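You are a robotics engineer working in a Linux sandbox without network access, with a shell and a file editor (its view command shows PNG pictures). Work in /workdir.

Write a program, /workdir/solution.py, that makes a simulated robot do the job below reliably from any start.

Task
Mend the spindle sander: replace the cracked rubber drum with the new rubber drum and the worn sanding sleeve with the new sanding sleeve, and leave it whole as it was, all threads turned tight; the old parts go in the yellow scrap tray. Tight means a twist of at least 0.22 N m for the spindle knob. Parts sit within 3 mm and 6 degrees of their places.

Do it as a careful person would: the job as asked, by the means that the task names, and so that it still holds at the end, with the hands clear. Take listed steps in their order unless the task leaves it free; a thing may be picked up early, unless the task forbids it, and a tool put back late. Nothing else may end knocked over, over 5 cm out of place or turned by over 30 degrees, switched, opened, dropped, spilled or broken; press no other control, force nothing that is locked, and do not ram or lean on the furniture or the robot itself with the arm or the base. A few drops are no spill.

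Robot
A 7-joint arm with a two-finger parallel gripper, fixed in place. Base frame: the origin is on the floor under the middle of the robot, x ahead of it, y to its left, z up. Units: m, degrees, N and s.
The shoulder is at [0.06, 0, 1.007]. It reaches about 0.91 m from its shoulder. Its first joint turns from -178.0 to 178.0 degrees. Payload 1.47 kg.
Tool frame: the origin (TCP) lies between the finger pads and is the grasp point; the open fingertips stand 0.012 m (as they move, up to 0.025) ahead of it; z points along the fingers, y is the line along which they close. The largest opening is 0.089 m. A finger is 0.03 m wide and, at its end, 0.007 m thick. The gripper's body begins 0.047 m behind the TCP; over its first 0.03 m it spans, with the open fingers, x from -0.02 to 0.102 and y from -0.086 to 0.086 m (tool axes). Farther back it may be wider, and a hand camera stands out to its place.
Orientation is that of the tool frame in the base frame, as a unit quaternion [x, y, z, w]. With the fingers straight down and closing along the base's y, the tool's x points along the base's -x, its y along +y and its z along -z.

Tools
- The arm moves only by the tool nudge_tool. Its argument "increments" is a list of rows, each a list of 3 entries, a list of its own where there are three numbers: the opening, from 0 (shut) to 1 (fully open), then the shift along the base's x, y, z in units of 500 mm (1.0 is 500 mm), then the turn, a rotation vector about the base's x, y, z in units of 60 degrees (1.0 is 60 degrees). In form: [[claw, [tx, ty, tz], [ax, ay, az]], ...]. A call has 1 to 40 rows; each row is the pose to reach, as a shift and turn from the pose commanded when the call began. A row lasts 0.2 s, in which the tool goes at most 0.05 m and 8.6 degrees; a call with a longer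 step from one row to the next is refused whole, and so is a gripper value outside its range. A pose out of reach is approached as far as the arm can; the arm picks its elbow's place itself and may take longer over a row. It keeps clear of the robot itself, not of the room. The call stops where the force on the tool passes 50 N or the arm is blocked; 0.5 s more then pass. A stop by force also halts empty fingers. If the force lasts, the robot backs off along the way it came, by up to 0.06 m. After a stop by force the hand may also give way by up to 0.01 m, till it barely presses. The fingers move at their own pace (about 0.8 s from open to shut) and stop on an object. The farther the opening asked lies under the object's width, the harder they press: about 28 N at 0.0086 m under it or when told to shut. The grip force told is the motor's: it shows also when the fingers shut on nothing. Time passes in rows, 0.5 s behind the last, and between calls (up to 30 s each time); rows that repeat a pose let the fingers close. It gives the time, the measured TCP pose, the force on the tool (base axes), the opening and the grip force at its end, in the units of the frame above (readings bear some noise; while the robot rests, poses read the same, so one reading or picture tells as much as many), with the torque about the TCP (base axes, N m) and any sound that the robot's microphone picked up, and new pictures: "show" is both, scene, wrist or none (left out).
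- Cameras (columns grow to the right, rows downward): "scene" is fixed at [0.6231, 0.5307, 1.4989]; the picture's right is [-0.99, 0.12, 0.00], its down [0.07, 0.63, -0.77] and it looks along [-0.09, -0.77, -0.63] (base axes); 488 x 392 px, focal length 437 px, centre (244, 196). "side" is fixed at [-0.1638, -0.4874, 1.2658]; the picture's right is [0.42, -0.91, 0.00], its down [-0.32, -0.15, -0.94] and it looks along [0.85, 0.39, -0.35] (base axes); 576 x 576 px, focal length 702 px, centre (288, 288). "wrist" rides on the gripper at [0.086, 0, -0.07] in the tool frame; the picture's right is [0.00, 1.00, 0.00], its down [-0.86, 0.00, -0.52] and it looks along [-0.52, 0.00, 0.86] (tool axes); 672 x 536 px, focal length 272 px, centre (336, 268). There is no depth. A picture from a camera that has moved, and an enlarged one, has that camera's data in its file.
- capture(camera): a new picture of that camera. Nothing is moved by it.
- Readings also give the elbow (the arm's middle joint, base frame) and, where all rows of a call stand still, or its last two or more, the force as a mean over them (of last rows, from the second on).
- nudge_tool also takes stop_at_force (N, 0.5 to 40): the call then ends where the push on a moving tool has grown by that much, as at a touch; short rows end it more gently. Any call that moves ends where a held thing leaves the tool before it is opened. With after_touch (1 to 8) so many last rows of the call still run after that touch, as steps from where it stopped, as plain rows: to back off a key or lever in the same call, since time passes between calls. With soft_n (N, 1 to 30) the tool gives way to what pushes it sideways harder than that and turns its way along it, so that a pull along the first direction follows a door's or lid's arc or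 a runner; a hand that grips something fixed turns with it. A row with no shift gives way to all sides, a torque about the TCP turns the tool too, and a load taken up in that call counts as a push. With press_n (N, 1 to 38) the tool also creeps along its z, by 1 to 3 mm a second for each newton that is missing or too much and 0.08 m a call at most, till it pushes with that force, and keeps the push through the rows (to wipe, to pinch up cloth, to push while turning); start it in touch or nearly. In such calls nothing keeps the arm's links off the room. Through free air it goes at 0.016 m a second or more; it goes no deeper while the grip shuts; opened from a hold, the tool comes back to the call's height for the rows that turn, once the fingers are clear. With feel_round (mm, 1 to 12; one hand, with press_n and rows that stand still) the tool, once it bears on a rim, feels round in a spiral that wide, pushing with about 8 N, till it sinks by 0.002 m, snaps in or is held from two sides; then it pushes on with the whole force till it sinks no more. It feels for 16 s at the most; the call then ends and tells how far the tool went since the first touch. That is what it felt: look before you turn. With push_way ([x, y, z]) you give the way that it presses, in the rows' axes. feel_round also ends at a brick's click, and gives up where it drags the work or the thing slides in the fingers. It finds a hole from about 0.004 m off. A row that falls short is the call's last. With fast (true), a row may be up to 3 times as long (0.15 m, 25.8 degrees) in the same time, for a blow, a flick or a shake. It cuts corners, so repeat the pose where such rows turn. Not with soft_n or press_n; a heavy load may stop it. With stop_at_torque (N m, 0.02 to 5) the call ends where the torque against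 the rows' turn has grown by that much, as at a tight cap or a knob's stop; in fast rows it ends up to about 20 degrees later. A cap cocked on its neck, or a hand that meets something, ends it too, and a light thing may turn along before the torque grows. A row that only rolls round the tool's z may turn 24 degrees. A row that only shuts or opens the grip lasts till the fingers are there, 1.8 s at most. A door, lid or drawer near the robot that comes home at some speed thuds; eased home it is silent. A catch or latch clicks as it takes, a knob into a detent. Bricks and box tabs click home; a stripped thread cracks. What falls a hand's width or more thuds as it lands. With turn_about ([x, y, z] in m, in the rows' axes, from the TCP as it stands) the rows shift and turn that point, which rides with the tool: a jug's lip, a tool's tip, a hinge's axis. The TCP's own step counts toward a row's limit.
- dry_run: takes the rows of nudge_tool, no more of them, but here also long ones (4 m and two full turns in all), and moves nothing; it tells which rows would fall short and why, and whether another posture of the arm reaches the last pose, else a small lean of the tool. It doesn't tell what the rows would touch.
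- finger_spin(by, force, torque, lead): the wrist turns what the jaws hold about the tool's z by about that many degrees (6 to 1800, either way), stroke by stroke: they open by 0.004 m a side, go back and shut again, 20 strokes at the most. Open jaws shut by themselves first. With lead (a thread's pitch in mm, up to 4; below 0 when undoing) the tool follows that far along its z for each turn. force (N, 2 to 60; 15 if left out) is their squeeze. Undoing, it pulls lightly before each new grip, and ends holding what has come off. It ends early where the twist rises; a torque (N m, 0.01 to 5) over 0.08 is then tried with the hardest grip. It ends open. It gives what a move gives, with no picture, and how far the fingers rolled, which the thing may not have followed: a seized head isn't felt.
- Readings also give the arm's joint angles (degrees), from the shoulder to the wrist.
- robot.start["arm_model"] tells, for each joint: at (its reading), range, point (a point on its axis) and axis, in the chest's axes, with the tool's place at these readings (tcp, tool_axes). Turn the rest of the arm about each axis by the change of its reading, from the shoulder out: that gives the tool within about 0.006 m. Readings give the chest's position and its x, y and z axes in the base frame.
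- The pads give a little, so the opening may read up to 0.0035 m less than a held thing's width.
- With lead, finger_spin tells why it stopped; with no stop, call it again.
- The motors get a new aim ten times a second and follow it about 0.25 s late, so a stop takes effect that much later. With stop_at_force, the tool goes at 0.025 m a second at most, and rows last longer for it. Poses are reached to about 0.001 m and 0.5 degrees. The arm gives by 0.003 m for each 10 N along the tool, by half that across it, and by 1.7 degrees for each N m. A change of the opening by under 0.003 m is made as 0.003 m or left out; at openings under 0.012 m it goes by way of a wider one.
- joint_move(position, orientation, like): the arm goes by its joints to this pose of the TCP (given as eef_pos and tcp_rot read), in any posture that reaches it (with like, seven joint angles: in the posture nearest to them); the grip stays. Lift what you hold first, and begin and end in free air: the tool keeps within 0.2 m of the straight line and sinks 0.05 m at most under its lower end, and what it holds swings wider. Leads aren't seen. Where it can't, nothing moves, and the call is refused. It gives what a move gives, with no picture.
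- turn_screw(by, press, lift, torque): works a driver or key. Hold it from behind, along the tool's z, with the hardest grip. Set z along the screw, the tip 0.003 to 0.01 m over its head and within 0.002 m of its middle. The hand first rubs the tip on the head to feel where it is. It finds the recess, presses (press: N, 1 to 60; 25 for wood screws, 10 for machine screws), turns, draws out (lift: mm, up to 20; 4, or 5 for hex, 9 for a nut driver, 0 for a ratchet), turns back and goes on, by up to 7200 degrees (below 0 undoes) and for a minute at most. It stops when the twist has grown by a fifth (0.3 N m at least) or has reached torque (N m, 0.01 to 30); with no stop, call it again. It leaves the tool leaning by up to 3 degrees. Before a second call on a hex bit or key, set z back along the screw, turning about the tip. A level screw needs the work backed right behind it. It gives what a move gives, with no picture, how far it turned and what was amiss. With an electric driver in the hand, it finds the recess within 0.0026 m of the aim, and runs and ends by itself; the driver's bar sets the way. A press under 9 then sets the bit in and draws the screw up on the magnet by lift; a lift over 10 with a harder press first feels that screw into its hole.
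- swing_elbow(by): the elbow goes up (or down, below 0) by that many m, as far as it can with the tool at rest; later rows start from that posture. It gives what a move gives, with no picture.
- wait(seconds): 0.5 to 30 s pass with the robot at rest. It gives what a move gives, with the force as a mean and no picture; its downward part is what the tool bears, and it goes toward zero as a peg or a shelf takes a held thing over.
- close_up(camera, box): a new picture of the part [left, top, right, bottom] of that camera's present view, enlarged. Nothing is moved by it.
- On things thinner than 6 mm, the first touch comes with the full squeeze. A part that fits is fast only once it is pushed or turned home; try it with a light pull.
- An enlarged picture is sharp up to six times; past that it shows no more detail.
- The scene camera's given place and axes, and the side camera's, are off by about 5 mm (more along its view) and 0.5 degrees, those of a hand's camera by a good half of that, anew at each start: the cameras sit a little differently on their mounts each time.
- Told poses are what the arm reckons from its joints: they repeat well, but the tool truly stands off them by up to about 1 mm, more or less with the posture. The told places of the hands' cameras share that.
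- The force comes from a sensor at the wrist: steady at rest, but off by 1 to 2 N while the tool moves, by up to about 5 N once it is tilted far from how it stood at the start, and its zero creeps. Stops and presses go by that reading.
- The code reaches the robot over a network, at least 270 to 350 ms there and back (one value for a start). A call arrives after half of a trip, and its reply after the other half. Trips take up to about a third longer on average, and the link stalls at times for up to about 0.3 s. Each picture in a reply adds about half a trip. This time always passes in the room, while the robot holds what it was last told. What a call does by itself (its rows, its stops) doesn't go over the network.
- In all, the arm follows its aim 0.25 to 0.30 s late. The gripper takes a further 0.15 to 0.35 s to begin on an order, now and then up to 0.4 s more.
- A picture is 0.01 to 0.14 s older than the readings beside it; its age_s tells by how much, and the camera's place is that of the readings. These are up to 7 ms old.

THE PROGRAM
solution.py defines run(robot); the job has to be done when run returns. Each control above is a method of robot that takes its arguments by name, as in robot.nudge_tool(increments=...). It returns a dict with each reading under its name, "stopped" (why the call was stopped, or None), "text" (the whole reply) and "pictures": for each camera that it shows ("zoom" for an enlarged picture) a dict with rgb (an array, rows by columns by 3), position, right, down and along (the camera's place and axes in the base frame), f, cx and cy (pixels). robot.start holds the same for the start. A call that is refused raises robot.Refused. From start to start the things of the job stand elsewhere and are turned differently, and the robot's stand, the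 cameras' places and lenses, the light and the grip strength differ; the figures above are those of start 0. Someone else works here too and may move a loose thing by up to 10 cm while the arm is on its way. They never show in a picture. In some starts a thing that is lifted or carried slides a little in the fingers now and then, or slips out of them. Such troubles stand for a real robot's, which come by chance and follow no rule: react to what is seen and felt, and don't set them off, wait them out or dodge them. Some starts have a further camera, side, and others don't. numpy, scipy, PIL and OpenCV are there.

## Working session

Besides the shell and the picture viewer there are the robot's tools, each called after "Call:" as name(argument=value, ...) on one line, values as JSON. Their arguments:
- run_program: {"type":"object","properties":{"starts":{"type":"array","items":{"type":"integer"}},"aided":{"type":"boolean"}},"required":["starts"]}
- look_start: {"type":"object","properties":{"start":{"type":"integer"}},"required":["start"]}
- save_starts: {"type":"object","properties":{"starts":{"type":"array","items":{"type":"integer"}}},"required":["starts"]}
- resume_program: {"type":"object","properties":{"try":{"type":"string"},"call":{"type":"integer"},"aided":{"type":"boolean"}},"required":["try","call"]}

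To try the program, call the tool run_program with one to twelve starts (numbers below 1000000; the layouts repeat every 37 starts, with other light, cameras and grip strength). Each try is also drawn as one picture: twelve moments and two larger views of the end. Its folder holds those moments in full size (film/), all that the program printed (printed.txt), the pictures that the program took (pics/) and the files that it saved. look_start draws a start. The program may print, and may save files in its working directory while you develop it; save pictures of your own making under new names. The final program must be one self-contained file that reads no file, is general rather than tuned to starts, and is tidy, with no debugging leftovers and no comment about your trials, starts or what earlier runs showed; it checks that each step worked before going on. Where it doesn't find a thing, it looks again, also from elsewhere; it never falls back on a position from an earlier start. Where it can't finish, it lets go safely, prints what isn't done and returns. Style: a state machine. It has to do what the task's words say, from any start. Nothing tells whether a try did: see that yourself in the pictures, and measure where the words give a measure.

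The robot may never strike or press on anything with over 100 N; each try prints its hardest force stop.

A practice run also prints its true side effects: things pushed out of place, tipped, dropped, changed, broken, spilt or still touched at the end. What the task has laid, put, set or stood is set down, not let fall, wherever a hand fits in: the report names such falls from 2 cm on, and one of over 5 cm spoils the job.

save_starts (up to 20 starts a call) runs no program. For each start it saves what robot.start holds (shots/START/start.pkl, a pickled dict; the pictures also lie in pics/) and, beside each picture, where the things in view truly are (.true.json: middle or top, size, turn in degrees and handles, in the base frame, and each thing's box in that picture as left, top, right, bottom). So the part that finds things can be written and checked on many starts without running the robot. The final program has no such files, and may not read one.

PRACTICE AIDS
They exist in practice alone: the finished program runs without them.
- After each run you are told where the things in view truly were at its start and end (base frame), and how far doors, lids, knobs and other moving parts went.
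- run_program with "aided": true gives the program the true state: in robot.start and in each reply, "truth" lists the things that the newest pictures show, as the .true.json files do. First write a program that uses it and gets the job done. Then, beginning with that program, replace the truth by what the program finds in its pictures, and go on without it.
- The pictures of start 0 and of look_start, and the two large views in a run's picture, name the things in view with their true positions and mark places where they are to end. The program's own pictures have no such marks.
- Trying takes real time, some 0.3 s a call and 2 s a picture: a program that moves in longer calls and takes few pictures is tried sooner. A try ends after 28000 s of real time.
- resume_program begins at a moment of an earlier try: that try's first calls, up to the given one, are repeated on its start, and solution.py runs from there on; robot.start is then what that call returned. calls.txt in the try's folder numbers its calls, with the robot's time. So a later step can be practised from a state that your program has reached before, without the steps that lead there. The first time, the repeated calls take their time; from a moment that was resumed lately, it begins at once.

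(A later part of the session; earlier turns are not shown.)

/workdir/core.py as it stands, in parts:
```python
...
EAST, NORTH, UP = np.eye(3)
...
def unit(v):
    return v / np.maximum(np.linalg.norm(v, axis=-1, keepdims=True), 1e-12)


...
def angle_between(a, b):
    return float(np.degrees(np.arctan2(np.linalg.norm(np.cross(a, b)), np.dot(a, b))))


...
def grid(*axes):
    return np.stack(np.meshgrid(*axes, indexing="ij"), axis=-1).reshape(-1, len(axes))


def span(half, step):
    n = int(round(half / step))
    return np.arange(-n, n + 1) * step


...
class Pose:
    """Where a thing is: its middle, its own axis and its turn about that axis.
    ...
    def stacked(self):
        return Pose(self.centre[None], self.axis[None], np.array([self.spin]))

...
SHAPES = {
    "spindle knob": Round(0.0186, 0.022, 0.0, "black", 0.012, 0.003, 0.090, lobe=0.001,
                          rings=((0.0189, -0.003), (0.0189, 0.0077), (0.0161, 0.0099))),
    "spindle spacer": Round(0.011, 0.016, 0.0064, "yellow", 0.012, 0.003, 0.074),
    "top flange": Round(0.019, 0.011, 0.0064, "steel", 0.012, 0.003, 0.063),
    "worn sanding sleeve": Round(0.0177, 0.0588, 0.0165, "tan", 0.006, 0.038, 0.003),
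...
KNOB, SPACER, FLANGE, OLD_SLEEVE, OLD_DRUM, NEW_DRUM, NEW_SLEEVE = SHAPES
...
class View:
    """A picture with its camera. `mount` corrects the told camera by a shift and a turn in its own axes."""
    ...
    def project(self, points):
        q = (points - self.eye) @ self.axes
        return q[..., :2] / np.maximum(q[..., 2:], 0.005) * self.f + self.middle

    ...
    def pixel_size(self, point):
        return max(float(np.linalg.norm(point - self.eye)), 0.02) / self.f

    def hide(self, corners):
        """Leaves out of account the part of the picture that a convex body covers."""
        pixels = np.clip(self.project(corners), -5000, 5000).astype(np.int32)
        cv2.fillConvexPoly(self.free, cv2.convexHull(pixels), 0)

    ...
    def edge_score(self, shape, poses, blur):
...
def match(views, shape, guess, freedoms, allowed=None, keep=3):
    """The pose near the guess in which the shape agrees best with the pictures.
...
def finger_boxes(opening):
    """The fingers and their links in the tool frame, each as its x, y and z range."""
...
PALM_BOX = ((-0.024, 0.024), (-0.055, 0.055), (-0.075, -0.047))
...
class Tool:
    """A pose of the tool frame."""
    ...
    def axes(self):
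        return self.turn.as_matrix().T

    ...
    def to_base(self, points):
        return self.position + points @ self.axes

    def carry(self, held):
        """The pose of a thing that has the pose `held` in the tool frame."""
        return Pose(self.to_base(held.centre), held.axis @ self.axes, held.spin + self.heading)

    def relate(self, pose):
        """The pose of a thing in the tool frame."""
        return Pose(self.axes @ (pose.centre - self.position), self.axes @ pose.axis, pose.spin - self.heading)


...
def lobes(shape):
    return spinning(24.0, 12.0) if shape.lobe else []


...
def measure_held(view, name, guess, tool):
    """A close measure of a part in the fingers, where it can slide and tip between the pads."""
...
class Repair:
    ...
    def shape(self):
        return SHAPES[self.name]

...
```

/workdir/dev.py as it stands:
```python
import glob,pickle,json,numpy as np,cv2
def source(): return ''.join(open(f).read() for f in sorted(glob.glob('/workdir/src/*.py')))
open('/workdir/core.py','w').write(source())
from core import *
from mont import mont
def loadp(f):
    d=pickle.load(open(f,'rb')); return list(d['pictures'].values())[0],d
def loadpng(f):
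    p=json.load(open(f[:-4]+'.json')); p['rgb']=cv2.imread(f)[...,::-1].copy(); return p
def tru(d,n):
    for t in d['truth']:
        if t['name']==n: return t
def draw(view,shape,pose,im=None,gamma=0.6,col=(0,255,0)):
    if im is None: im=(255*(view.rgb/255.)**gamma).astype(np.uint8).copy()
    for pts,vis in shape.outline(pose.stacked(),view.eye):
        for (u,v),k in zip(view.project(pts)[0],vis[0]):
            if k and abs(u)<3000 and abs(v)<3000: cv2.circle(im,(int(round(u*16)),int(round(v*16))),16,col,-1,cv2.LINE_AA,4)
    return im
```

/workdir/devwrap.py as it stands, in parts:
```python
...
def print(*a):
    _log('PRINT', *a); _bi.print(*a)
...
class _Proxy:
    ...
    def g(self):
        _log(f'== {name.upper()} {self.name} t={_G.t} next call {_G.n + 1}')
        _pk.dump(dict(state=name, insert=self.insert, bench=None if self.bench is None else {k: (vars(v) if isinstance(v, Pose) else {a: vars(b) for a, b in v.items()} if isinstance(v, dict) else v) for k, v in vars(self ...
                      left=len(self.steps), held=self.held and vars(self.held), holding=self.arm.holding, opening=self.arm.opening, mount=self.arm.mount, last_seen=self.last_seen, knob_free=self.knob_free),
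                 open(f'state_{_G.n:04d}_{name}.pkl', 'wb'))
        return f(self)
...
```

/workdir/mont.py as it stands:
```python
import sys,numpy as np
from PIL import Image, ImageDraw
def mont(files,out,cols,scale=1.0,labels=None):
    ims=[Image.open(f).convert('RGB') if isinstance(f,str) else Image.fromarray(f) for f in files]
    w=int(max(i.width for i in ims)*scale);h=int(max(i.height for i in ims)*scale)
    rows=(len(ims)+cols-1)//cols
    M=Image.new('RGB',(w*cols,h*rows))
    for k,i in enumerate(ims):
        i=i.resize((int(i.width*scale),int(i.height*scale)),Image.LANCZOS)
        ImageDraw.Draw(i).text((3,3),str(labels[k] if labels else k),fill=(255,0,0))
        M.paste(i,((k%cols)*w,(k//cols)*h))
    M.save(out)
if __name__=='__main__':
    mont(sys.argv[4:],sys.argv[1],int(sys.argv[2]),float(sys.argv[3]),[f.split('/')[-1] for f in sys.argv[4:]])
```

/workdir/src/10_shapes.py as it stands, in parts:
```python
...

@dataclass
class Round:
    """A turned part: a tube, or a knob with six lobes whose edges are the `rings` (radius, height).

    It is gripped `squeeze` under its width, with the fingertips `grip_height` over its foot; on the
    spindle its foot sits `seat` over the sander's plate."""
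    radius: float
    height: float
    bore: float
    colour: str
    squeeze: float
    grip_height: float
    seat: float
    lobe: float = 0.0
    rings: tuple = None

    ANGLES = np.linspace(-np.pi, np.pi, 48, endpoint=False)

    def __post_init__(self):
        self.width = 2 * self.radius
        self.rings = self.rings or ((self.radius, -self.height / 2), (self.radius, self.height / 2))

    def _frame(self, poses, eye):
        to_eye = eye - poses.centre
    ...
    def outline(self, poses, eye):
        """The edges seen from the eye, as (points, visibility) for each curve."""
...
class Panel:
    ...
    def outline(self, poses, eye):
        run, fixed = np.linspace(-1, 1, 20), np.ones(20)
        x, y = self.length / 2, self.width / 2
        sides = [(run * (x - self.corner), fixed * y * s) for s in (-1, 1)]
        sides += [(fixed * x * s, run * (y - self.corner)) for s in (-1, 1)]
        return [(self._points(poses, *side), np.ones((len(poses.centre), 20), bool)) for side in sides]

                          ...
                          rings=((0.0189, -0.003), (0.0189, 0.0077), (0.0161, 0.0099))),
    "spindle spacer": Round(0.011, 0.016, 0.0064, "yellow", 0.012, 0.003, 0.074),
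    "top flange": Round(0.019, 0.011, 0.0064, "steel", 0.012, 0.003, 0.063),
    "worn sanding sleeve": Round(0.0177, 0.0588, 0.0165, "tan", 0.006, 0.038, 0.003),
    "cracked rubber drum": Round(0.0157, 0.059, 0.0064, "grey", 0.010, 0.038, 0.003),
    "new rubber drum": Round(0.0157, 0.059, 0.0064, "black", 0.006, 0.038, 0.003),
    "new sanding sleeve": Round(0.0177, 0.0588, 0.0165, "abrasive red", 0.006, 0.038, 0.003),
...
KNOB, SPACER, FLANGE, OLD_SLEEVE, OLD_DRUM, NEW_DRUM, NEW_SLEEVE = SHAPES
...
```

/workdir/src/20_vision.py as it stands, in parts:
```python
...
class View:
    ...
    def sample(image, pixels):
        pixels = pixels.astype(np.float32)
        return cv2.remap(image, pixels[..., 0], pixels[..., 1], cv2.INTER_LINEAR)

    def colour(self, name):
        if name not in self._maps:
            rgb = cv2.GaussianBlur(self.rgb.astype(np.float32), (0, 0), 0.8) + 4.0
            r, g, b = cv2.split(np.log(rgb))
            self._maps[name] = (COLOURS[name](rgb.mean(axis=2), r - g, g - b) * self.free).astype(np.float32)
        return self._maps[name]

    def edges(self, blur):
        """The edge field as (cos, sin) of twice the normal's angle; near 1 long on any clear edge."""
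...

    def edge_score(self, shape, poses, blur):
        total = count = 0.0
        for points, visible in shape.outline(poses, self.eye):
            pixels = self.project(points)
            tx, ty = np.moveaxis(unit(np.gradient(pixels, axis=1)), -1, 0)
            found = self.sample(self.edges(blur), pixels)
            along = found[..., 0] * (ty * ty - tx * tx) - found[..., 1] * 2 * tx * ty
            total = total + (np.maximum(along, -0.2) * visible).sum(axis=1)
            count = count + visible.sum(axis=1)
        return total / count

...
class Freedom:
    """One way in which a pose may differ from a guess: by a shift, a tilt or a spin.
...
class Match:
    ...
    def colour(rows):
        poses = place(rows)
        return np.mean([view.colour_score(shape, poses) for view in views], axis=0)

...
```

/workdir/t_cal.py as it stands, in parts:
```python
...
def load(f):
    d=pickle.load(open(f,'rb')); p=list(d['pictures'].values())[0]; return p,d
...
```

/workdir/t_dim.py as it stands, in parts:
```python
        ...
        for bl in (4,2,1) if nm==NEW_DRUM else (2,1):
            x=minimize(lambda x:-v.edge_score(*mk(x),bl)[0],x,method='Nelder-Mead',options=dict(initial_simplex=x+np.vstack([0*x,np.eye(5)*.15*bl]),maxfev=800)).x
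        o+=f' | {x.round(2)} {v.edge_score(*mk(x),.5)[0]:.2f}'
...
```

View /workdir/v/a.png

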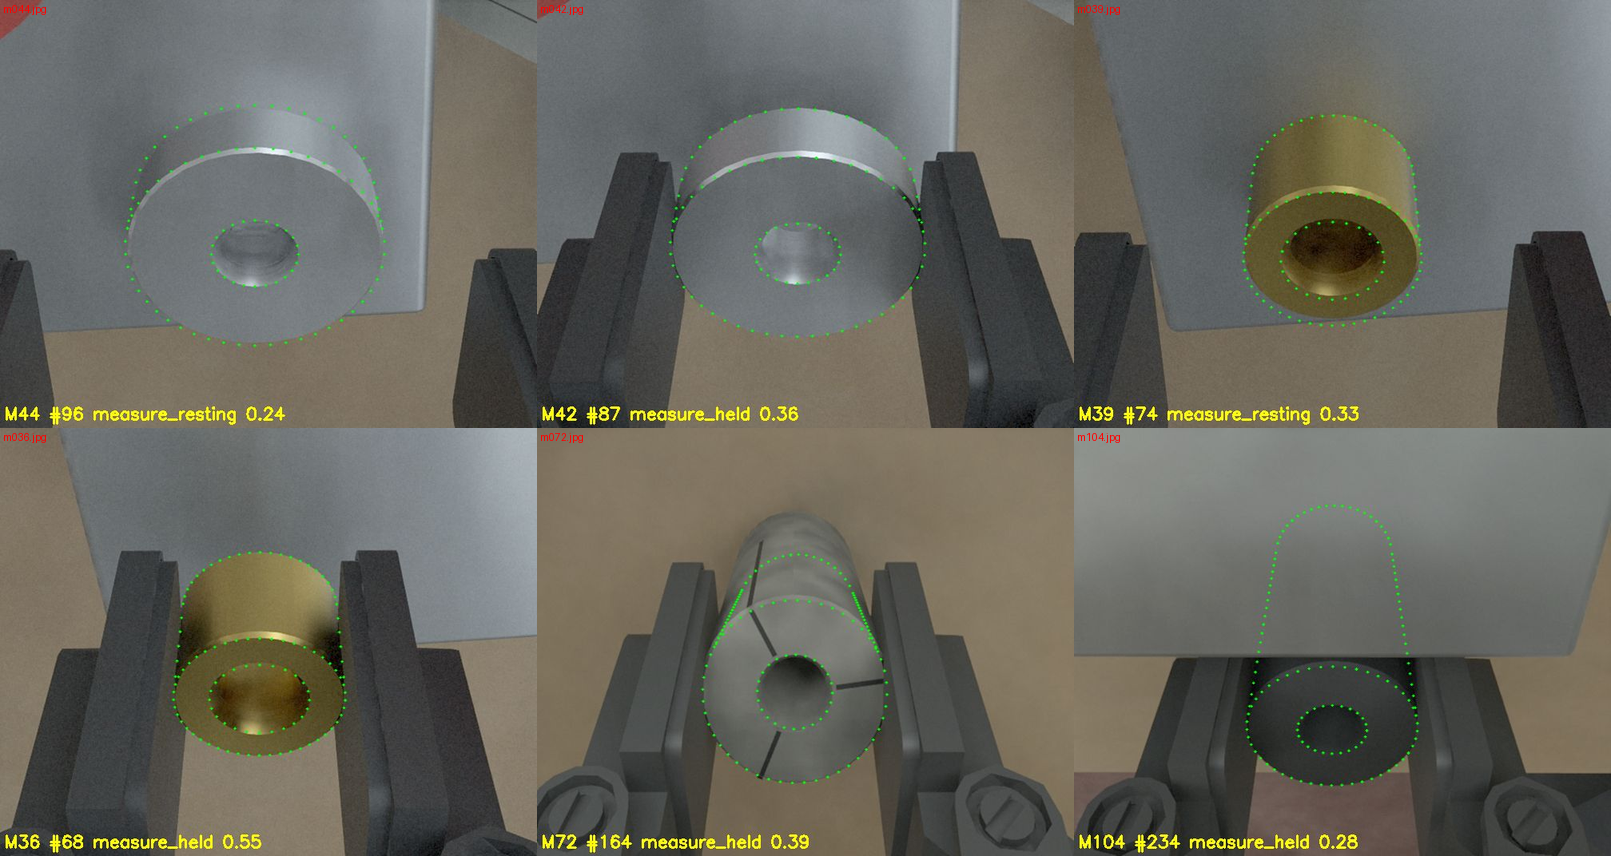

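```bash
cd /workdir && cat > t_fit.py <<'EOF'
from dev import *
import sys
from scipy.optimize import minimize
name=sys.argv[1]
data=[]
for d in sorted(glob.glob('runs/015_*')):
    rec=pickle.load(open(d+'/rec.pkl','rb'))
    seen=0
    for r in rec:
        if r['name']==name and r['who'] in('measure_resting',) and seen<3:
            f=glob.glob(f"{d}/pics/{r['calls'][0]:03d}_*.png")[0]
            v=View(loadpng(f),r['mount']); data.append((v,r,f)); seen+=1
print(len(data))
ims=[]
for v,r,f in data:
    p=Pose(**r['pose']); c=v.project(p.centre); s=int(SHAPES[name].radius*1.4/v.pixel_size(p.centre))
    im=(255*(v.rgb/255.)**0.7).astype(np.uint8)
    x,y=int(c[0]),int(c[1]); ims.append(cv2.resize(im[max(y-s,0):y+s,max(x-s,0):x+s],(520,520),interpolation=cv2.INTER_CUBIC))
mont(ims[:9:1][::max(1,len(ims)//6)][:6],'v/a.png',3)
EOF
python3 t_fit.py "top flange"; cp v/a.png v/b.png; python3 t_fit.py "spindle spacer"; python3 - <<'EOF'
import json
for t in json.load(open('/workdir/shots/0/pics/000_side.true.json')) if False else []: print(t)
EOF
ls shots/0 shots/0/pics; grep -h "flange\|spacer" runs/015_start0/printed.txt | head
```

```text
shots/0:
pics
start.pkl

shots/0/pics:
000_scene.json
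000_scene.png
000_scene.true.json
000_side.json
000_side.png
000_side.true.json
000_wrist.json
000_wrist.png
000_wrist.true.json
The spindle spacer is set aside.
The top flange is set aside.
The top flange is fitted on the spindle.
The spindle spacer is fitted on the spindle.Traceback (most recent call last):
  File "/workdir/t_fit.py", line 11, in <module>
    f=glob.glob(f"{d}/pics/{r['calls'][0]:03d}_*.png")[0]
      ~~~~~~~~~~~~~~~~~~~~~~~~~~~~~~~~~~~~~~~~~~~~~~~~^^^
IndexError: list index out of range
Traceback (most recent call last):
  File "/workdir/t_fit.py", line 11, in <module>
    f=glob.glob(f"{d}/pics/{r['calls'][0]:03d}_*.png")[0]
      ~~~~~~~~~~~~~~~~~~~~~~~~~~~~~~~~~~~~~~~~~~~~~~~~^^^
IndexError: list index out of range
```

View /workdir/v/b.png

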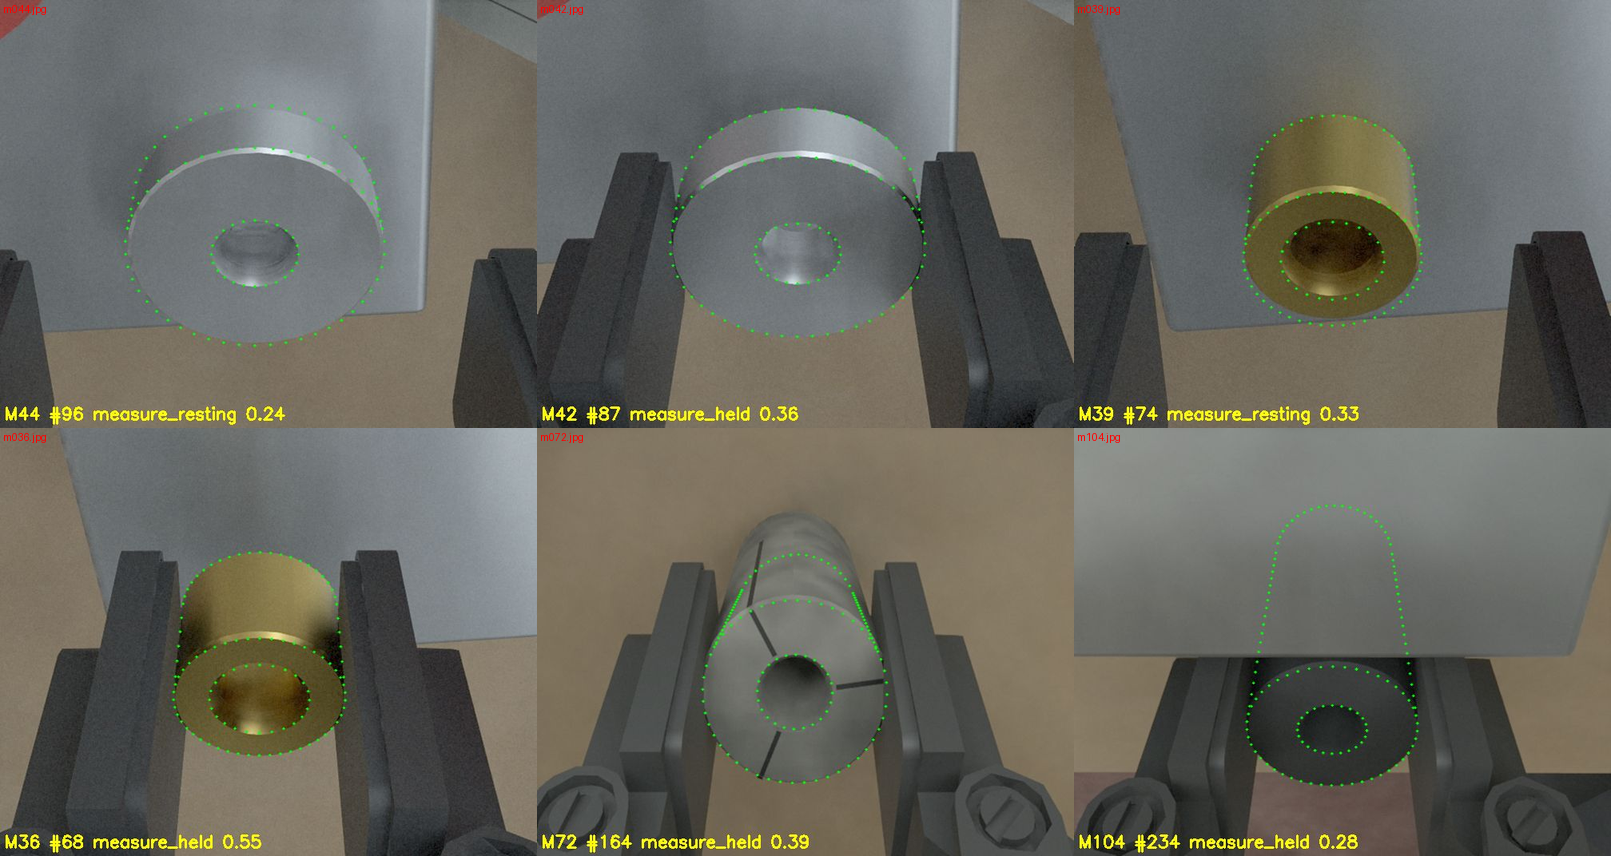

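```bash
cd /workdir && for s in 0 1 20 34; do ls runs/015_start$s/pics | wc -l; ls runs/015_start$s/pics | grep png | tr '\n' ' ' | cut -c1-900; echo; done; df -h /workdir | tail -1; nproc; free -g | head -2
```

```text
134
000_scene.png 000_side.png 000_wrist.png 003_wrist.png 004_zoom.png 007_zoom.png 008_wrist.png 012_zoom.png 016_zoom.png 020_zoom.png 024_zoom.png 027_zoom.png 031_zoom.png 035_zoom.png 036_wrist.png 053_zoom.png 056_wrist.png 057_zoom.png 063_wrist.png 064_zoom.png 080_zoom.png 083_wrist.png 084_zoom.png 090_wrist.png 091_zoom.png 104_zoom.png 107_wrist.png 108_zoom.png 114_wrist.png 115_zoom.png 126_zoom.png 129_wrist.png 130_zoom.png 132_wrist.png 133_zoom.png 140_wrist.png 141_zoom.png 157_zoom.png 161_wrist.png 162_zoom.png 171_wrist.png 172_zoom.png 178_wrist.png 179_zoom.png 188_zoom.png 191_zoom.png 199_zoom.png 204_wrist.png 205_zoom.png 217_zoom.png 220_zoom.png 230_zoom.png 234_wrist.png 235_zoom.png 245_zoom.png 248_zoom.png 253_zoom.png 258_wrist.png 259_zoom.png 268_zoom.png 271_zoom.png 278_zoom.png 283_wrist.png 284_zoom.png 290_zoom.png 293_zoom.png 311_zoom.png 

128
000_scene.png 000_side.png 000_wrist.png 002_wrist.png 003_zoom.png 007_zoom.png 008_wrist.png 012_zoom.png 015_zoom.png 019_zoom.png 023_zoom.png 027_zoom.png 030_zoom.png 034_zoom.png 035_wrist.png 053_zoom.png 056_wrist.png 057_zoom.png 063_wrist.png 064_zoom.png 077_zoom.png 080_wrist.png 081_zoom.png 087_wrist.png 088_zoom.png 098_zoom.png 101_wrist.png 102_zoom.png 111_wrist.png 112_zoom.png 117_wrist.png 122_wrist.png 123_zoom.png 128_wrist.png 132_wrist.png 133_zoom.png 140_zoom.png 142_wrist.png 143_zoom.png 148_wrist.png 149_zoom.png 155_wrist.png 159_wrist.png 160_zoom.png 169_zoom.png 171_wrist.png 172_zoom.png 178_wrist.png 179_zoom.png 185_wrist.png 189_wrist.png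 190_zoom.png 195_wrist.png 200_wrist.png 201_zoom.png 206_wrist.png 210_wrist.png 211_zoom.png 216_wrist.png 221_wrist.png 222_zoom.png 227_wrist.png 231_wrist.png 232_zoom.png 

166
000_scene.png 000_side.png 000_wrist.png 002_wrist.png 003_zoom.png 007_zoom.png 008_wrist.png 012_zoom.png 015_zoom.png 019_zoom.png 023_zoom.png 027_zoom.png 030_zoom.png 034_zoom.png 035_wrist.png 055_zoom.png 058_wrist.png 059_zoom.png 065_wrist.png 066_zoom.png 078_zoom.png 081_wrist.png 082_zoom.png 091_wrist.png 092_zoom.png 108_zoom.png 112_wrist.png 113_zoom.png 120_wrist.png 121_zoom.png 135_zoom.png 139_wrist.png 140_zoom.png 142_wrist.png 143_zoom.png 153_wrist.png 154_zoom.png 165_zoom.png 168_wrist.png 169_zoom.png 179_wrist.png 180_zoom.png 185_wrist.png 186_zoom.png 199_zoom.png 202_zoom.png 211_zoom.png 215_wrist.png 216_zoom.png 222_zoom.png 225_wrist.png 226_zoom.png 234_wrist.png 235_zoom.png 239_wrist.png 240_zoom.png 248_zoom.png 251_zoom.png 258_zoom.png 263_wrist.png 264_zoom.png 273_zoom.png 276_zoom.png 281_zoom.png 296_zoom.png 298_zoom.png 303_zoom.png 312_zoo

182
000_scene.png 000_side.png 000_wrist.png 002_wrist.png 004_zoom.png 007_zoom.png 008_wrist.png 012_zoom.png 016_zoom.png 020_zoom.png 024_zoom.png 027_zoom.png 031_zoom.png 035_zoom.png 036_wrist.png 058_zoom.png 061_wrist.png 062_zoom.png 071_wrist.png 072_zoom.png 086_zoom.png 090_wrist.png 091_zoom.png 096_wrist.png 097_zoom.png 110_zoom.png 113_wrist.png 114_zoom.png 120_wrist.png 121_zoom.png 132_zoom.png 135_wrist.png 136_zoom.png 138_wrist.png 139_zoom.png 149_wrist.png 150_zoom.png 161_zoom.png 165_wrist.png 166_zoom.png 174_wrist.png 175_zoom.png 178_wrist.png 179_zoom.png 187_zoom.png 191_wrist.png 192_zoom.png 202_wrist.png 203_zoom.png 208_wrist.png 211_wrist.png 215_wrist.png 219_wrist.png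 220_zoom.png 222_wrist.png 223_zoom.png 233_zoom.png 235_wrist.png 236_zoom.png 242_wrist.png 243_zoom.png 249_wrist.png 250_zoom.png 261_zoom.png 264_zoom.png 277_zoom.png 280_zoom.png 28

/dev/vda        252G  2.1G   80G   3% /
2
               total        used        free      shared  buff/cache   available
Mem:               3           0           3           0           0           3
```

```bash
cd /workdir && cat >> dev.py <<'EOF'
import re
def picmap(d):
    calls=[int(m.group(1)) for l in open(d+'/log.txt') if (m:=re.match(r'#(\d+) (capture|close_up)',l))]
    files=[f for f in sorted(glob.glob(d+'/pics/*.png'),key=lambda f:int(f.split('/')[-1].split('_')[0])) if not f.split('/')[-1].startswith('000')]
    return dict(zip(calls,files))
def recs(pattern,name=None,who=None):
    for d in sorted(glob.glob(pattern)):
        try: rec=pickle.load(open(d+'/rec.pkl','rb'))
        except FileNotFoundError: continue
        pm=picmap(d)
        for r in rec:
            if (name is None or r['name']==name) and (who is None or r['who'] in who) and r['calls'][0] in pm:
                r['dir']=d; r['files']=[pm[c] for c in r['calls']]
                yield r
def viewof(r,i=0):
    v=View(loadpng(r['files'][i]),r['mount'])
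    if 'wrist' in r['files'][i] and i==0 and len(r['files'])==1:
        tool=toolof(r)
        for box in finger_boxes(r['opening'])+[PALM_BOX]: v.hide(tool.to_base(grid(*box)))
    return v
def toolof(r): return Tool(r['tool'][0],Rot.from_quat(r['tool'][1]))
def crop(v,p,rad,im=None,size=520):
    c=v.project(p.centre); s=int(rad/v.pixel_size(p.centre))
    if im is None: im=(255*(v.rgb/255.)**0.7).astype(np.uint8)
    x,y=int(c[0]),int(c[1]); return cv2.resize(im[max(y-s,0):y+s,max(x-s,0):x+s],(size,size),interpolation=cv2.INTER_CUBIC)
EOF
cat > t_fit.py <<'EOF'
from dev import *
ims=[]
for name in (FLANGE,SPACER):
    rs=list(recs('runs/015_*',name,('measure_resting',)))
    seen=set()
    for r in rs:
        if r['dir'] in seen or r['dir'].endswith('start1'): continue
        seen.add(r['dir']); ims.append(crop(viewof(r),Pose(**r['pose']),SHAPES[name].radius*1.4))
mont(ims,'v/a.png',3)
EOF
python3 t_fit.py
```

```text
(no output)
```

View /workdir/v/a.png

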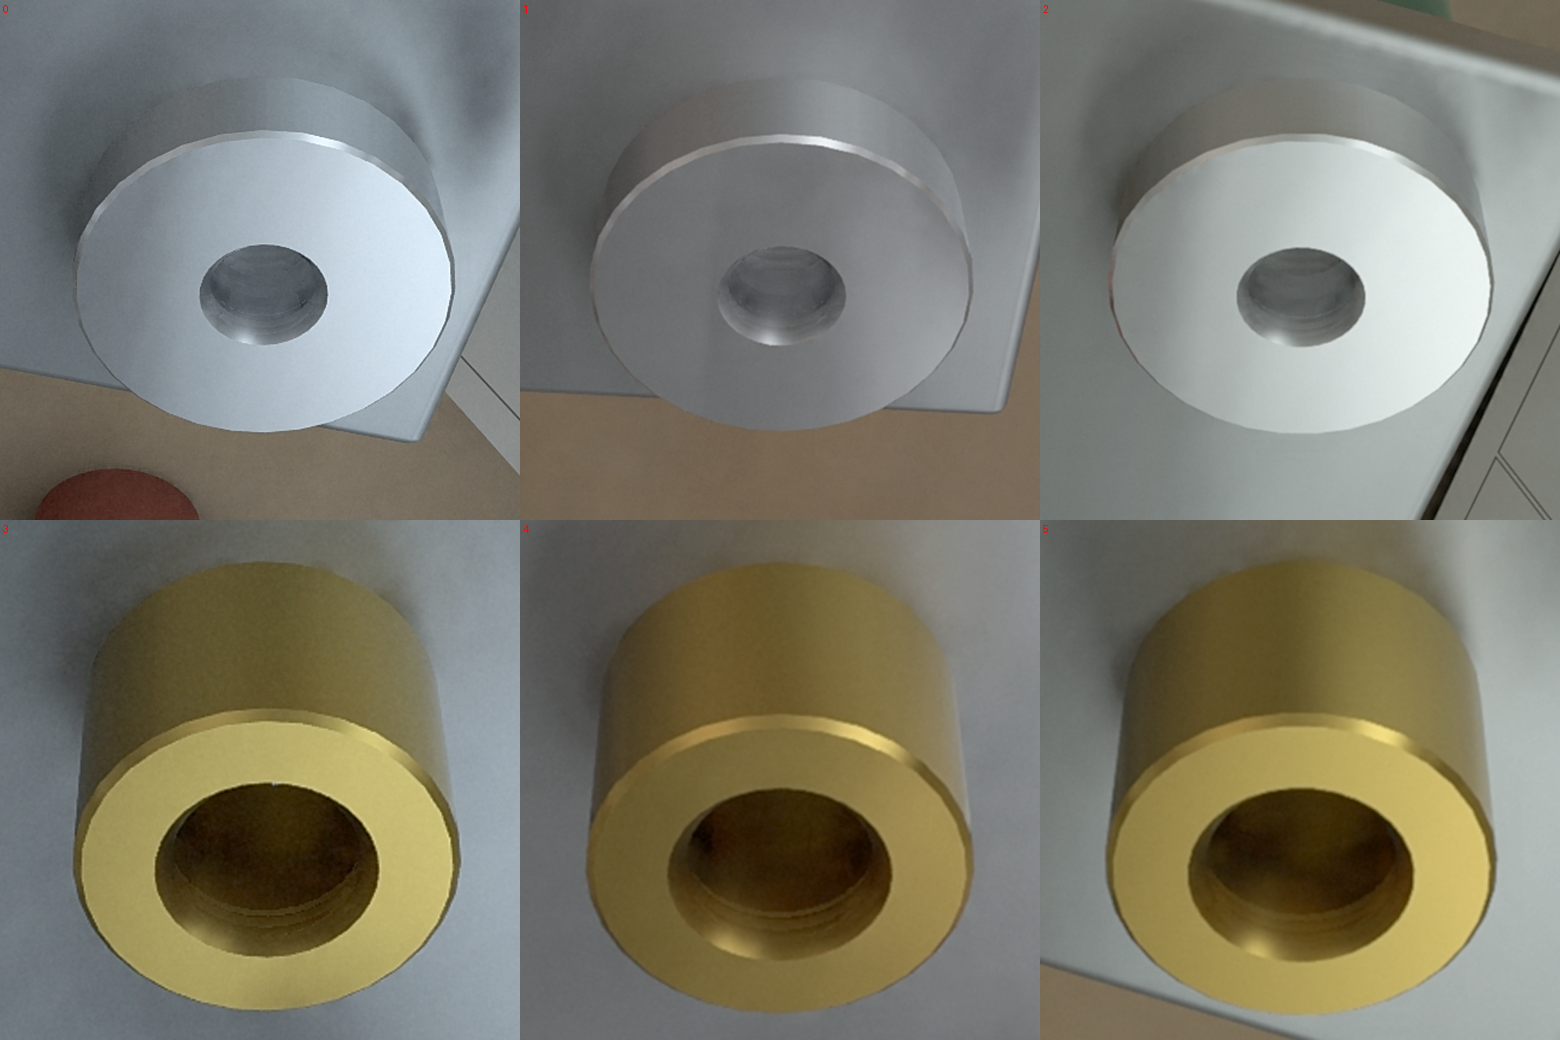

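```bash
cd /workdir && cat > t_fit.py <<'EOF'
from dev import *
import sys
from scipy.optimize import minimize
def mk(name,x):
    R,c,H,b=x/1000; s=SHAPES[name]
    return replace(s,radius=R,height=H,bore=b,rings=((R,-H/2+c),(R,H/2-c),(R-c,H/2)))
for name,x0 in ((FLANGE,[19,0.5,10.4,6.3]),(SPACER,[11,0.5,15.4,6.3]),(NEW_DRUM,[16,0.5,59.5,6.3]),(OLD_DRUM,[16,0.5,59.5,6.3])):
    rs=list(recs('runs/015_*',name,('measure_resting',)))
    cnt={}; data=[]
    for r in rs:
        cnt[r['dir']]=cnt.get(r['dir'],0)+1
        if cnt[r['dir']]<=2 and np.linalg.norm(r['pose']['centre']-r['truth']['centre'])<0.003: data.append((viewof(r),r))
    x=np.array(x0,float); floors=[r['pose']['centre'][2]-SHAPES[name].height/2 for v,r in data]
    xy=[r['pose']['centre'][:2] for v,r in data]
    def score(x,i,p,blur):
        s=mk(name,x); return data[i][0].edge_score(s,Pose(np.r_[p,floors[i]+s.height/2]).stacked(),blur)[0]
    def best_xy(x,i,blur):
        s=mk(name,x); g=grid(span(0.0012,0.00008),span(0.0012,0.00008))+xy[i]
        P=Pose(np.c_[g,np.full(len(g),floors[i]+s.height/2)],np.tile(UP,(len(g),1)),np.zeros(len(g)))
        sc=data[i][0].edge_score(s,P,blur); return sc.max(),g[sc.argmax()]
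    f=lambda x,blur:-np.mean([best_xy(x,i,blur)[0] for i in range(len(data))])
    for blur in (1,0.5):
        x=minimize(f,x,args=(blur,),method='Nelder-Mead',options=dict(initial_simplex=np.vstack([x,x+np.diag([.3,.2,.6,.2])]),xatol=0.03,fatol=0.002,maxfev=70)).x
    print(name,len(data),x.round(2),[round(best_xy(x,i,0.5)[0],2) for i in range(len(data))])
    print([((best_xy(x,i,0.5)[1]-data[i][1]['truth']['centre'][:2])*1000).round(1).tolist() for i in range(len(data))],flush=True)
EOF
time python3 t_fit.py
```

```text
top flange 8 [18.86  0.53 11.02  6.29] [np.float64(0.65), np.float64(0.66), np.float64(0.52), np.float64(0.56), np.float64(0.65), np.float64(0.62), np.float64(0.63), np.float64(0.68)]
[[-0.4, 0.0], [-0.4, 0.2], [-0.4, -1.2], [-0.4, -1.2], [1.9, 0.0], [1.7, 0.2], [-0.0, -0.1], [0.4, -0.3]]
spindle spacer 7 [10.95  0.51 15.94  6.29] [np.float64(0.76), np.float64(0.76), np.float64(0.63), np.float64(0.7), np.float64(0.69), np.float64(0.75), np.float64(0.71)]
[[-1.4, -0.3], [-1.5, -0.1], [-0.4, -0.4], [1.5, 1.0], [1.3, 1.0], [0.5, -0.9], [0.3, -0.8]]
new rubber drum 3 [15.73  0.51 59.76  6.28] [np.float64(0.65), np.float64(0.69), np.float64(0.26)]
[[-1.3, -0.7], [1.1, 0.2], [-0.1, -0.3]]
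cracked rubber drum 4 [15.8   0.51 59.71  6.31] [np.float64(0.67), np.float64(0.65), np.float64(0.66), np.float64(0.67)]
[[-1.0, -0.5], [1.5, 0.0], [1.0, -1.2], [0.9, -1.1]]
real	0m35.214s
user	0m35.267s
sys	0m0.100s
```

```bash
cd /workdir && python3 - <<'EOF'
import re
p='src/10_shapes.py'; s=open(p).read()
s=s.replace('''    """A turned part: a tube, or a knob with six lobes whose edges are the `rings` (radius, height).

    It is gripped''','''    """A turned part: a tube with chamfered ends, or a knob with six lobes. Its edges are the `rings`
    (radius, height).

    It is gripped''')
s=s.replace('''    lobe: float = 0.0
    rings: tuple = None
''','''    chamfer: float = 0.0005
    lobe: float = 0.0
    rings: tuple = None
''')
s=s.replace('''        self.rings = self.rings or ((self.radius, -self.height / 2), (self.radius, self.height / 2))
''','''        if not self.rings:
            side = self.height / 2 - self.chamfer
            self.rings = ((self.radius, -side), (self.radius, side), (self.radius - self.chamfer, self.height / 2))
''')
s=s.replace('''Round(0.011, 0.016, 0.0064, "yellow"''','''Round(0.01095, 0.016, 0.0063, "yellow"''')
s=s.replace('''Round(0.019, 0.011, 0.0064, "steel"''','''Round(0.0189, 0.011, 0.0063, "steel"''')
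s=s.replace('''Round(0.0157, 0.059, 0.0064, "grey"''','''Round(0.0158, 0.0598, 0.0063, "grey"''')
s=s.replace('''Round(0.0157, 0.059, 0.0064, "black"''','''Round(0.0158, 0.0598, 0.0063, "black"''')
open(p,'w').write(s)
EOF
cat > t_fit2.py <<'EOF'
from dev import *
ims=[]
for name in (OLD_SLEEVE,NEW_SLEEVE,KNOB):
    rs=list(recs('runs/015_*',name,('measure_resting',)))
    seen=set()
    for r in rs:
        if r['dir'] in seen or r['dir'].endswith(('start1','start20')): continue
        seen.add(r['dir']); v=viewof(r); p=Pose(**r['pose']); im=draw(v,SHAPES[name],p,gamma=0.5); q=Pose(p.centre+UP*SHAPES[name].height*0.25); ims.append(crop(v,q,SHAPES[name].radius*1.8,im))
mont(ims,'v/a.png',3)
EOF
python3 t_fit2.py
```

```text
(no output)
```

View /workdir/v/a.png

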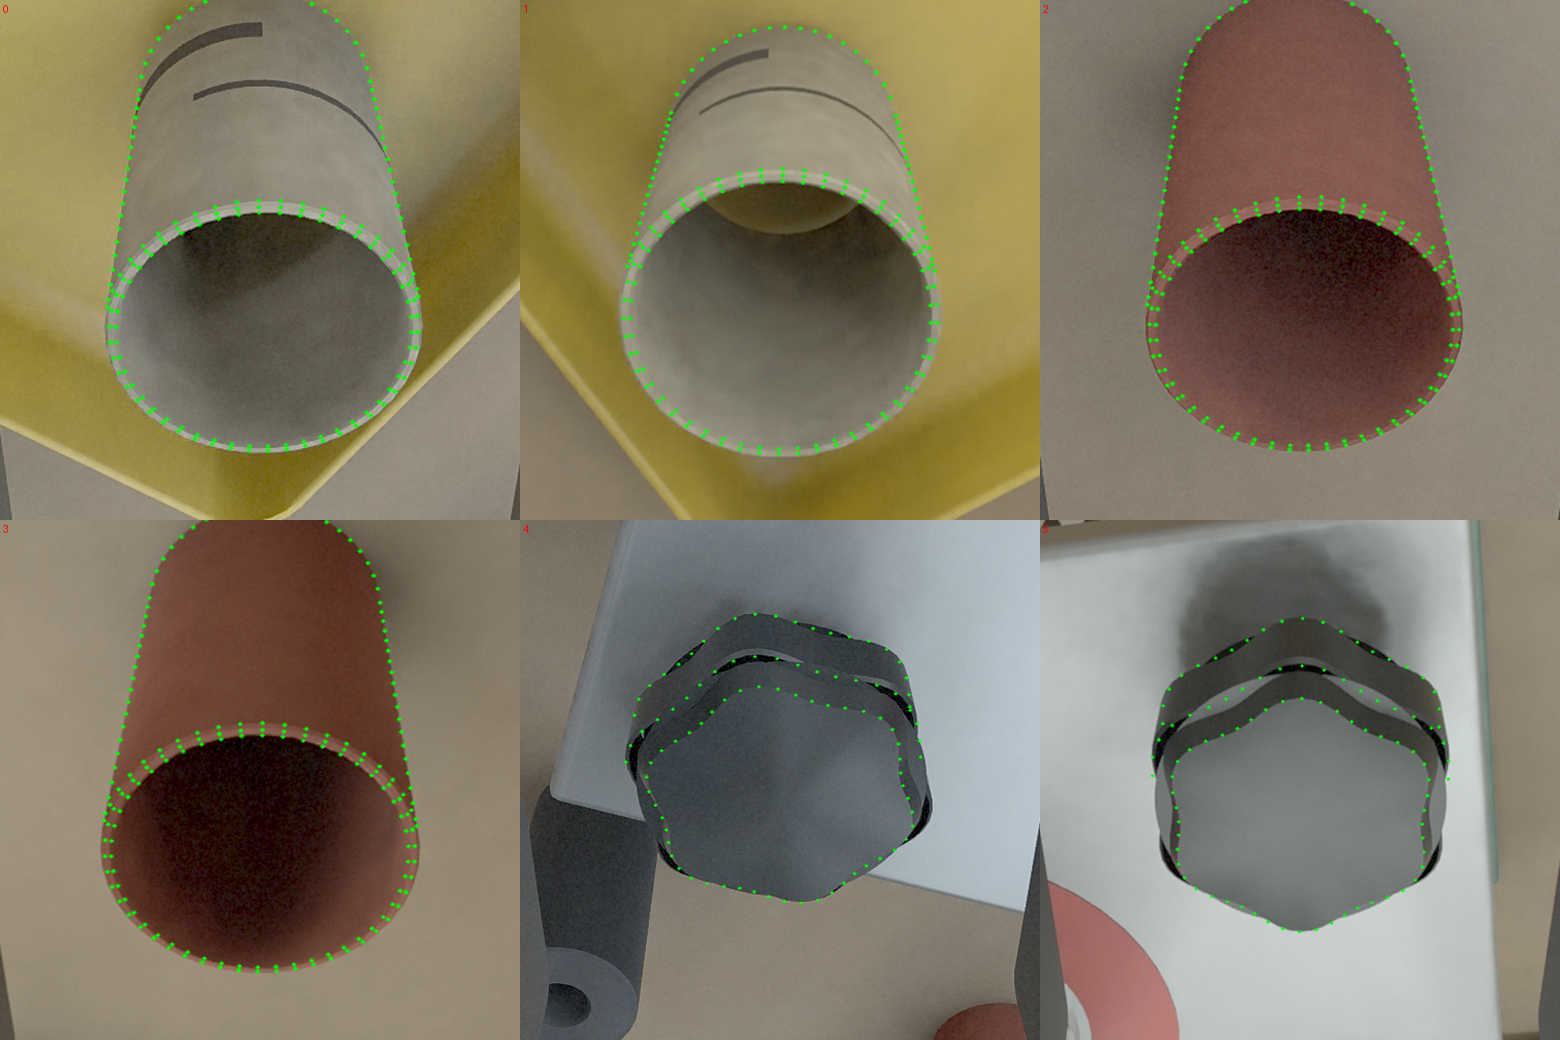

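```bash
cd /workdir && sed -i 's/^for name,x0 in .*/for name,x0 in ((OLD_SLEEVE,[17.8,0.5,59.5,16.5]),(NEW_SLEEVE,[17.8,0.5,59.5,16.5])):/' t_fit.py && python3 t_fit.py
```

```text
worn sanding sleeve 3 [17.83  0.08 58.36 16.59] [np.float64(0.65), np.float64(0.65), np.float64(0.71)]
[[-0.5, -0.2], [1.1, 0.1], [0.5, -0.9]]
new sanding sleeve 4 [17.63  1.05 59.42 16.57] [np.float64(0.59), np.float64(0.76), np.float64(0.76), np.float64(0.75)]
[[-0.3, -0.3], [1.4, 0.4], [1.3, -0.2], [0.7, -0.4]]
```

```bash
cd /workdir && python3 - <<'EOF'
p='src/10_shapes.py'; s=open(p).read()
s=s.replace('Round(0.0177, 0.0588, 0.0165,','Round(0.0178, 0.059, 0.01655,')
open(p,'w').write(s)
p='src/20_vision.py'; s=open(p).read()
old=s[s.index('    def edge_score'):s.index('@dataclass\nclass Freedom')]
new='''    def _mean(self, values, pixels, due):
        """The mean over the points that are due and not hidden; at least half of them have to count."""
        shown = (self.sample(self.free, pixels) * due).sum(axis=1)
        return (values * due).sum(axis=1) / np.maximum(shown, 0.6 * due.sum(axis=1))

    def edge_score(self, shape, poses, blur):
        curves = [(self.project(points), visible) for points, visible in shape.outline(poses, self.eye)]
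        tx, ty = np.moveaxis(unit(np.hstack([np.gradient(pixels, axis=1) for pixels, _ in curves])), -1, 0)
        pixels, due = (np.hstack(each) for each in zip(*curves))
        found = self.sample(self.edges(blur), pixels)
        along = found[..., 0] * (ty * ty - tx * tx) - found[..., 1] * 2 * tx * ty
        return self._mean(np.maximum(along, -0.2), pixels, due)

    def colour_score(self, shape, poses):
        patches = [(self.project(points), name) for points, name in shape.patches(poses, self.eye)]
        return np.prod([self._mean(self.sample(self.colour(name), pixels), pixels, np.ones(pixels.shape[:2]))
                        for pixels, name in patches], axis=0)


'''
s=s.replace(old,new)
open(p,'w').write(s)
EOF
cat > t_held.py <<'EOF'
from dev import *
import sys
last={}
for r in recs(sys.argv[1],None,('measure_held',)):
    if r['dir'].endswith('start1') and r['k']>45: continue
    tool=toolof(r); g=Pose(**r['guess']); key=(r['dir'],r['name'])
    if key in last and r['calls'][0]-last[key][1]<12: g=tool.carry(last[key][0]); 
    last[key]=(tool.relate(g),r['calls'][0])
    v=viewof(r); m=measure_held(v,r['name'],g,tool)
    d=tool.axes@(m.pose.centre-g.centre)*1000
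    s0=match([v],SHAPES[r['name']],g,[Freedom(0,0.0004,shift=a,toll=0.02) for a in np.eye(3)]+lobes(SHAPES[r['name']])).score
    print(r['dir'][-7:],r['k'],r['name'][:16].ljust(16),f"s{m.score:.2f} stay{s0:.2f} d{d.round(1)} tilt{angle_between(m.pose.axis,g.axis):.1f}")
EOF
python3 t_held.py 'runs/015_*'
```

```text
_start0 27 spindle knob     s0.46 stay0.14 d[-0.4 -1.   2.5] tilt0.0
_start0 31 spindle knob     s0.34 stay0.22 d[-1.3 -0.5  2.1] tilt0.6
_start0 36 spindle spacer   s0.63 stay0.56 d[-0.  -0.5  0.5] tilt0.3
_start0 38 spindle spacer   s0.64 stay0.58 d[ 0.1 -0.5 -0.3] tilt0.4
_start0 41 top flange       s0.67 stay0.59 d[ 0.2 -0.9  0.3] tilt0.3
_start0 46 top flange       s0.59 stay0.53 d[ 0.  -0.5  0.3] tilt0.3
_start0 52 worn sanding sle s0.43 stay0.39 d[-0.6 -0.4  0.5] tilt0.5
_start0 54 worn sanding sle s0.45 stay0.40 d[ 0.  -0.9  0.1] tilt0.1
_start0 56 worn sanding sle s0.43 stay0.34 d[ 0.  -0.6  0.8] tilt0.6
_start0 59 cracked rubber d s0.50 stay0.46 d[-0.5 -0.7 -0. ] tilt0.0
_start0 61 cracked rubber d s0.56 stay0.42 d[-0.2 -1.9  1.3] tilt0.0
_start0 68 new rubber drum  s0.52 stay0.32 d[-3.6  0.2  2.8] tilt1.5
_start0 69 new rubber drum  s0.48 stay0.32 d[-3.4 -0.9  2.8] tilt1.6
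_start0 73 new sanding slee s0.45 stay0.37 d[-1.7  0.   0.7] tilt0.4
_start0 74 new sanding slee s0.46 stay0.39 d[-1.5 -1.1  0.7] tilt0.1
_start0 77 top flange       s0.57 stay0.52 d[-0.7 -0.3  0.2] tilt0.2
_start0 78 top flange       s0.68 stay0.65 d[ 0.3 -0.2  0. ] tilt0.2
_start0 82 spindle spacer   s0.64 stay0.55 d[-0.7 -0.6  0.9] tilt0.1
_start0 83 spindle spacer   s0.62 stay0.55 d[-0.8 -0.5  0.4] tilt0.3
_start0 86 spindle knob     s0.45 stay0.32 d[-1.3  0.8  1.3] tilt0.2
_start0 87 spindle knob     s0.44 stay0.39 d[0.2 0.4 0.8] tilt0.1
_start1 29 spindle knob     s0.39 stay0.31 d[-1.3 -0.4  0.9] tilt0.0
_start1 31 spindle knob     s0.48 stay0.38 d[-1.2 -0.2  1.3] tilt0.1
_start1 34 spindle spacer   s0.59 stay0.46 d[-0.3  0.9  1.4] tilt0.2
_start1 36 spindle spacer   s0.57 stay0.50 d[-0.   0.9  0.2] tilt0.0
_start1 40 top flange       s0.49 stay0.42 d[ 0.1  0.9 -0.2] tilt0.1
_start1 42 top flange       s0.45 stay0.40 d[-0.1  0.8  0.1] tilt0.0
start20 28 spindle knob     s0.50 stay0.26 d[-2.3  0.4  4.1] tilt0.0
start20 31 spindle knob     s0.35 stay0.10 d[-0.3  1.8  5.1] tilt0.0
start20 35 spindle spacer   s0.56 stay0.43 d[-0.1  1.4  0.7] tilt0.4
start20 37 spindle spacer   s0.59 stay0.47 d[-0.   1.5  0.6] tilt0.4
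start20 40 top flange       s0.57 stay0.44 d[0.1 1.4 1.1] tilt0.1
start20 44 top flange       s0.52 stay0.40 d[ 0.1  1.7 -0.4] tilt0.1
start20 49 worn sanding sle s0.43 stay0.30 d[-0.4  1.7  0.5] tilt0.2
start20 51 worn sanding sle s0.51 stay0.38 d[-1.4  1.1  1.8] tilt0.4
start20 53 worn sanding sle s0.51 stay0.37 d[-1.   1.6  1.7] tilt0.4
start20 56 cracked rubber d s0.59 stay0.49 d[-0.2  1.5  0.2] tilt0.1
start20 58 cracked rubber d s0.60 stay0.44 d[-0.2  0.5  2.6] tilt0.0
start20 64 new rubber drum  s0.49 stay0.31 d[-3.   0.7  3.1] tilt1.5
start20 65 new rubber drum  s0.53 stay0.26 d[-4.3  1.8  3.3] tilt1.5
start20 69 new sanding slee s0.52 stay0.47 d[ 0.3  0.5 -0.3] tilt0.2
start20 70 new sanding slee s0.54 stay0.48 d[0.4 0.3 0.6] tilt0.0
start20 75 new sanding slee s0.50 stay0.40 d[-0.9  0.8  1. ] tilt0.1
start20 76 new sanding slee s0.48 stay0.33 d[-2.   1.5  0.8] tilt0.3
start20 79 top flange       s0.47 stay0.36 d[-0.9  1.6  0.3] tilt0.0
start20 80 top flange       s0.61 stay0.51 d[-0.4  1.4  0.4] tilt0.1
start20 82 top flange       s0.59 stay0.41 d[ 0.2  1.6 -1.9] tilt0.1
start20 83 top flange       s0.62 stay0.44 d[ 0.5  1.6 -1.9] tilt0.1
start20 85 top flange       s0.58 stay0.37 d[-0.4  1.8 -1.5] tilt0.4
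start20 86 top flange       s0.59 stay0.40 d[-0.3  1.2 -1.9] tilt0.3
start20 88 top flange       s0.58 stay0.41 d[ 0.7  1.4 -1.9] tilt0.1
start20 89 top flange       s0.57 stay0.44 d[ 0.8  1.3 -1.6] tilt0.1
start20 93 spindle spacer   s0.58 stay0.41 d[-1.6  1.9  0.8] tilt0.2
start20 94 spindle spacer   s0.55 stay0.44 d[-1.5  1.4  0.2] tilt0.2
start20 97 spindle knob     s0.46 stay0.40 d[-0.5  0.3  1. ] tilt0.1
start20 98 spindle knob     s0.41 stay0.29 d[-1.7  1.3  0.8] tilt0.1
start34 30 spindle knob     s0.55 stay0.38 d[ 0.6 -1.4  1.4] tilt0.4
start34 33 spindle knob     s0.55 stay0.42 d[-0.2 -1.   1.6] tilt0.3
start34 37 spindle spacer   s0.73 stay0.66 d[-0.5 -0.4  0.3] tilt0.5
start34 41 spindle spacer   s0.69 stay0.64 d[-0.2 -0.5  0.1] tilt0.4
start34 45 top flange       s0.71 stay0.64 d[ 0.  -0.9 -0.1] tilt0.2
start34 48 top flange       s0.66 stay0.56 d[-0.4 -1.3  0.7] tilt0.2
start34 52 worn sanding sle s0.49 stay0.45 d[-1.  -0.2  0.2] tilt0.5
start34 54 worn sanding sle s0.51 stay0.46 d[-0.5  0.1 -0.3] tilt0.0
start34 56 worn sanding sle s0.52 stay0.43 d[-1.   0.7  0.4] tilt0.1
start34 59 cracked rubber d s0.57 stay0.50 d[-0.6  0.5 -0.5] tilt0.0
start34 63 cracked rubber d s0.55 stay0.45 d[-0.6  0.8 -0.9] tilt0.0
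start34 72 cracked rubber d s0.41 stay0.25 d[-10.2   0.7   2.4] tilt10.7
start34 74 cracked rubber d s0.34 stay0.26 d[-3.   0.2  0.4] tilt3.5
start34 96 cracked rubber d s0.38 stay0.31 d[-1.4  0.4 -0.6] tilt0.4
start34 98 cracked rubber d s0.35 stay0.29 d[-2.3  0.1 -3.2] tilt5.8
start34 104 new rubber drum  s0.35 stay0.18 d[-4.4  1.   3. ] tilt2.1
start34 105 new rubber drum  s0.45 stay0.36 d[-3.2  0.7  2.5] tilt1.8
start34 106 new rubber drum  s0.62 stay0.16 d[-0.1  0.8 -3.5] tilt5.4
start34 107 new rubber drum  s0.64 stay0.17 d[ 0.2  0.9 -3.2] tilt5.6
start34 116 new sanding slee s0.52 stay0.47 d[-1.4  0.3  0.9] tilt0.8
start34 117 new sanding slee s0.48 stay0.38 d[-1.9  1.   1.7] tilt0.5
start34 120 top flange       s0.70 stay0.64 d[-0.3  0.6 -0.3] tilt0.2
start34 121 top flange       s0.72 stay0.65 d[-1.   0.6  0.2] tilt0.1
start34 124 spindle spacer   s0.63 stay0.57 d[0.  0.6 0.1] tilt0.3
start34 125 spindle spacer   s0.66 stay0.55 d[-0.8  0.7 -0.7] tilt0.3
start34 128 spindle knob     s0.54 stay0.43 d[-0.5  1.2  0.8] tilt0.0
start34 129 spindle knob     s0.48 stay0.37 d[1.  0.3 0.9] tilt0.1
```

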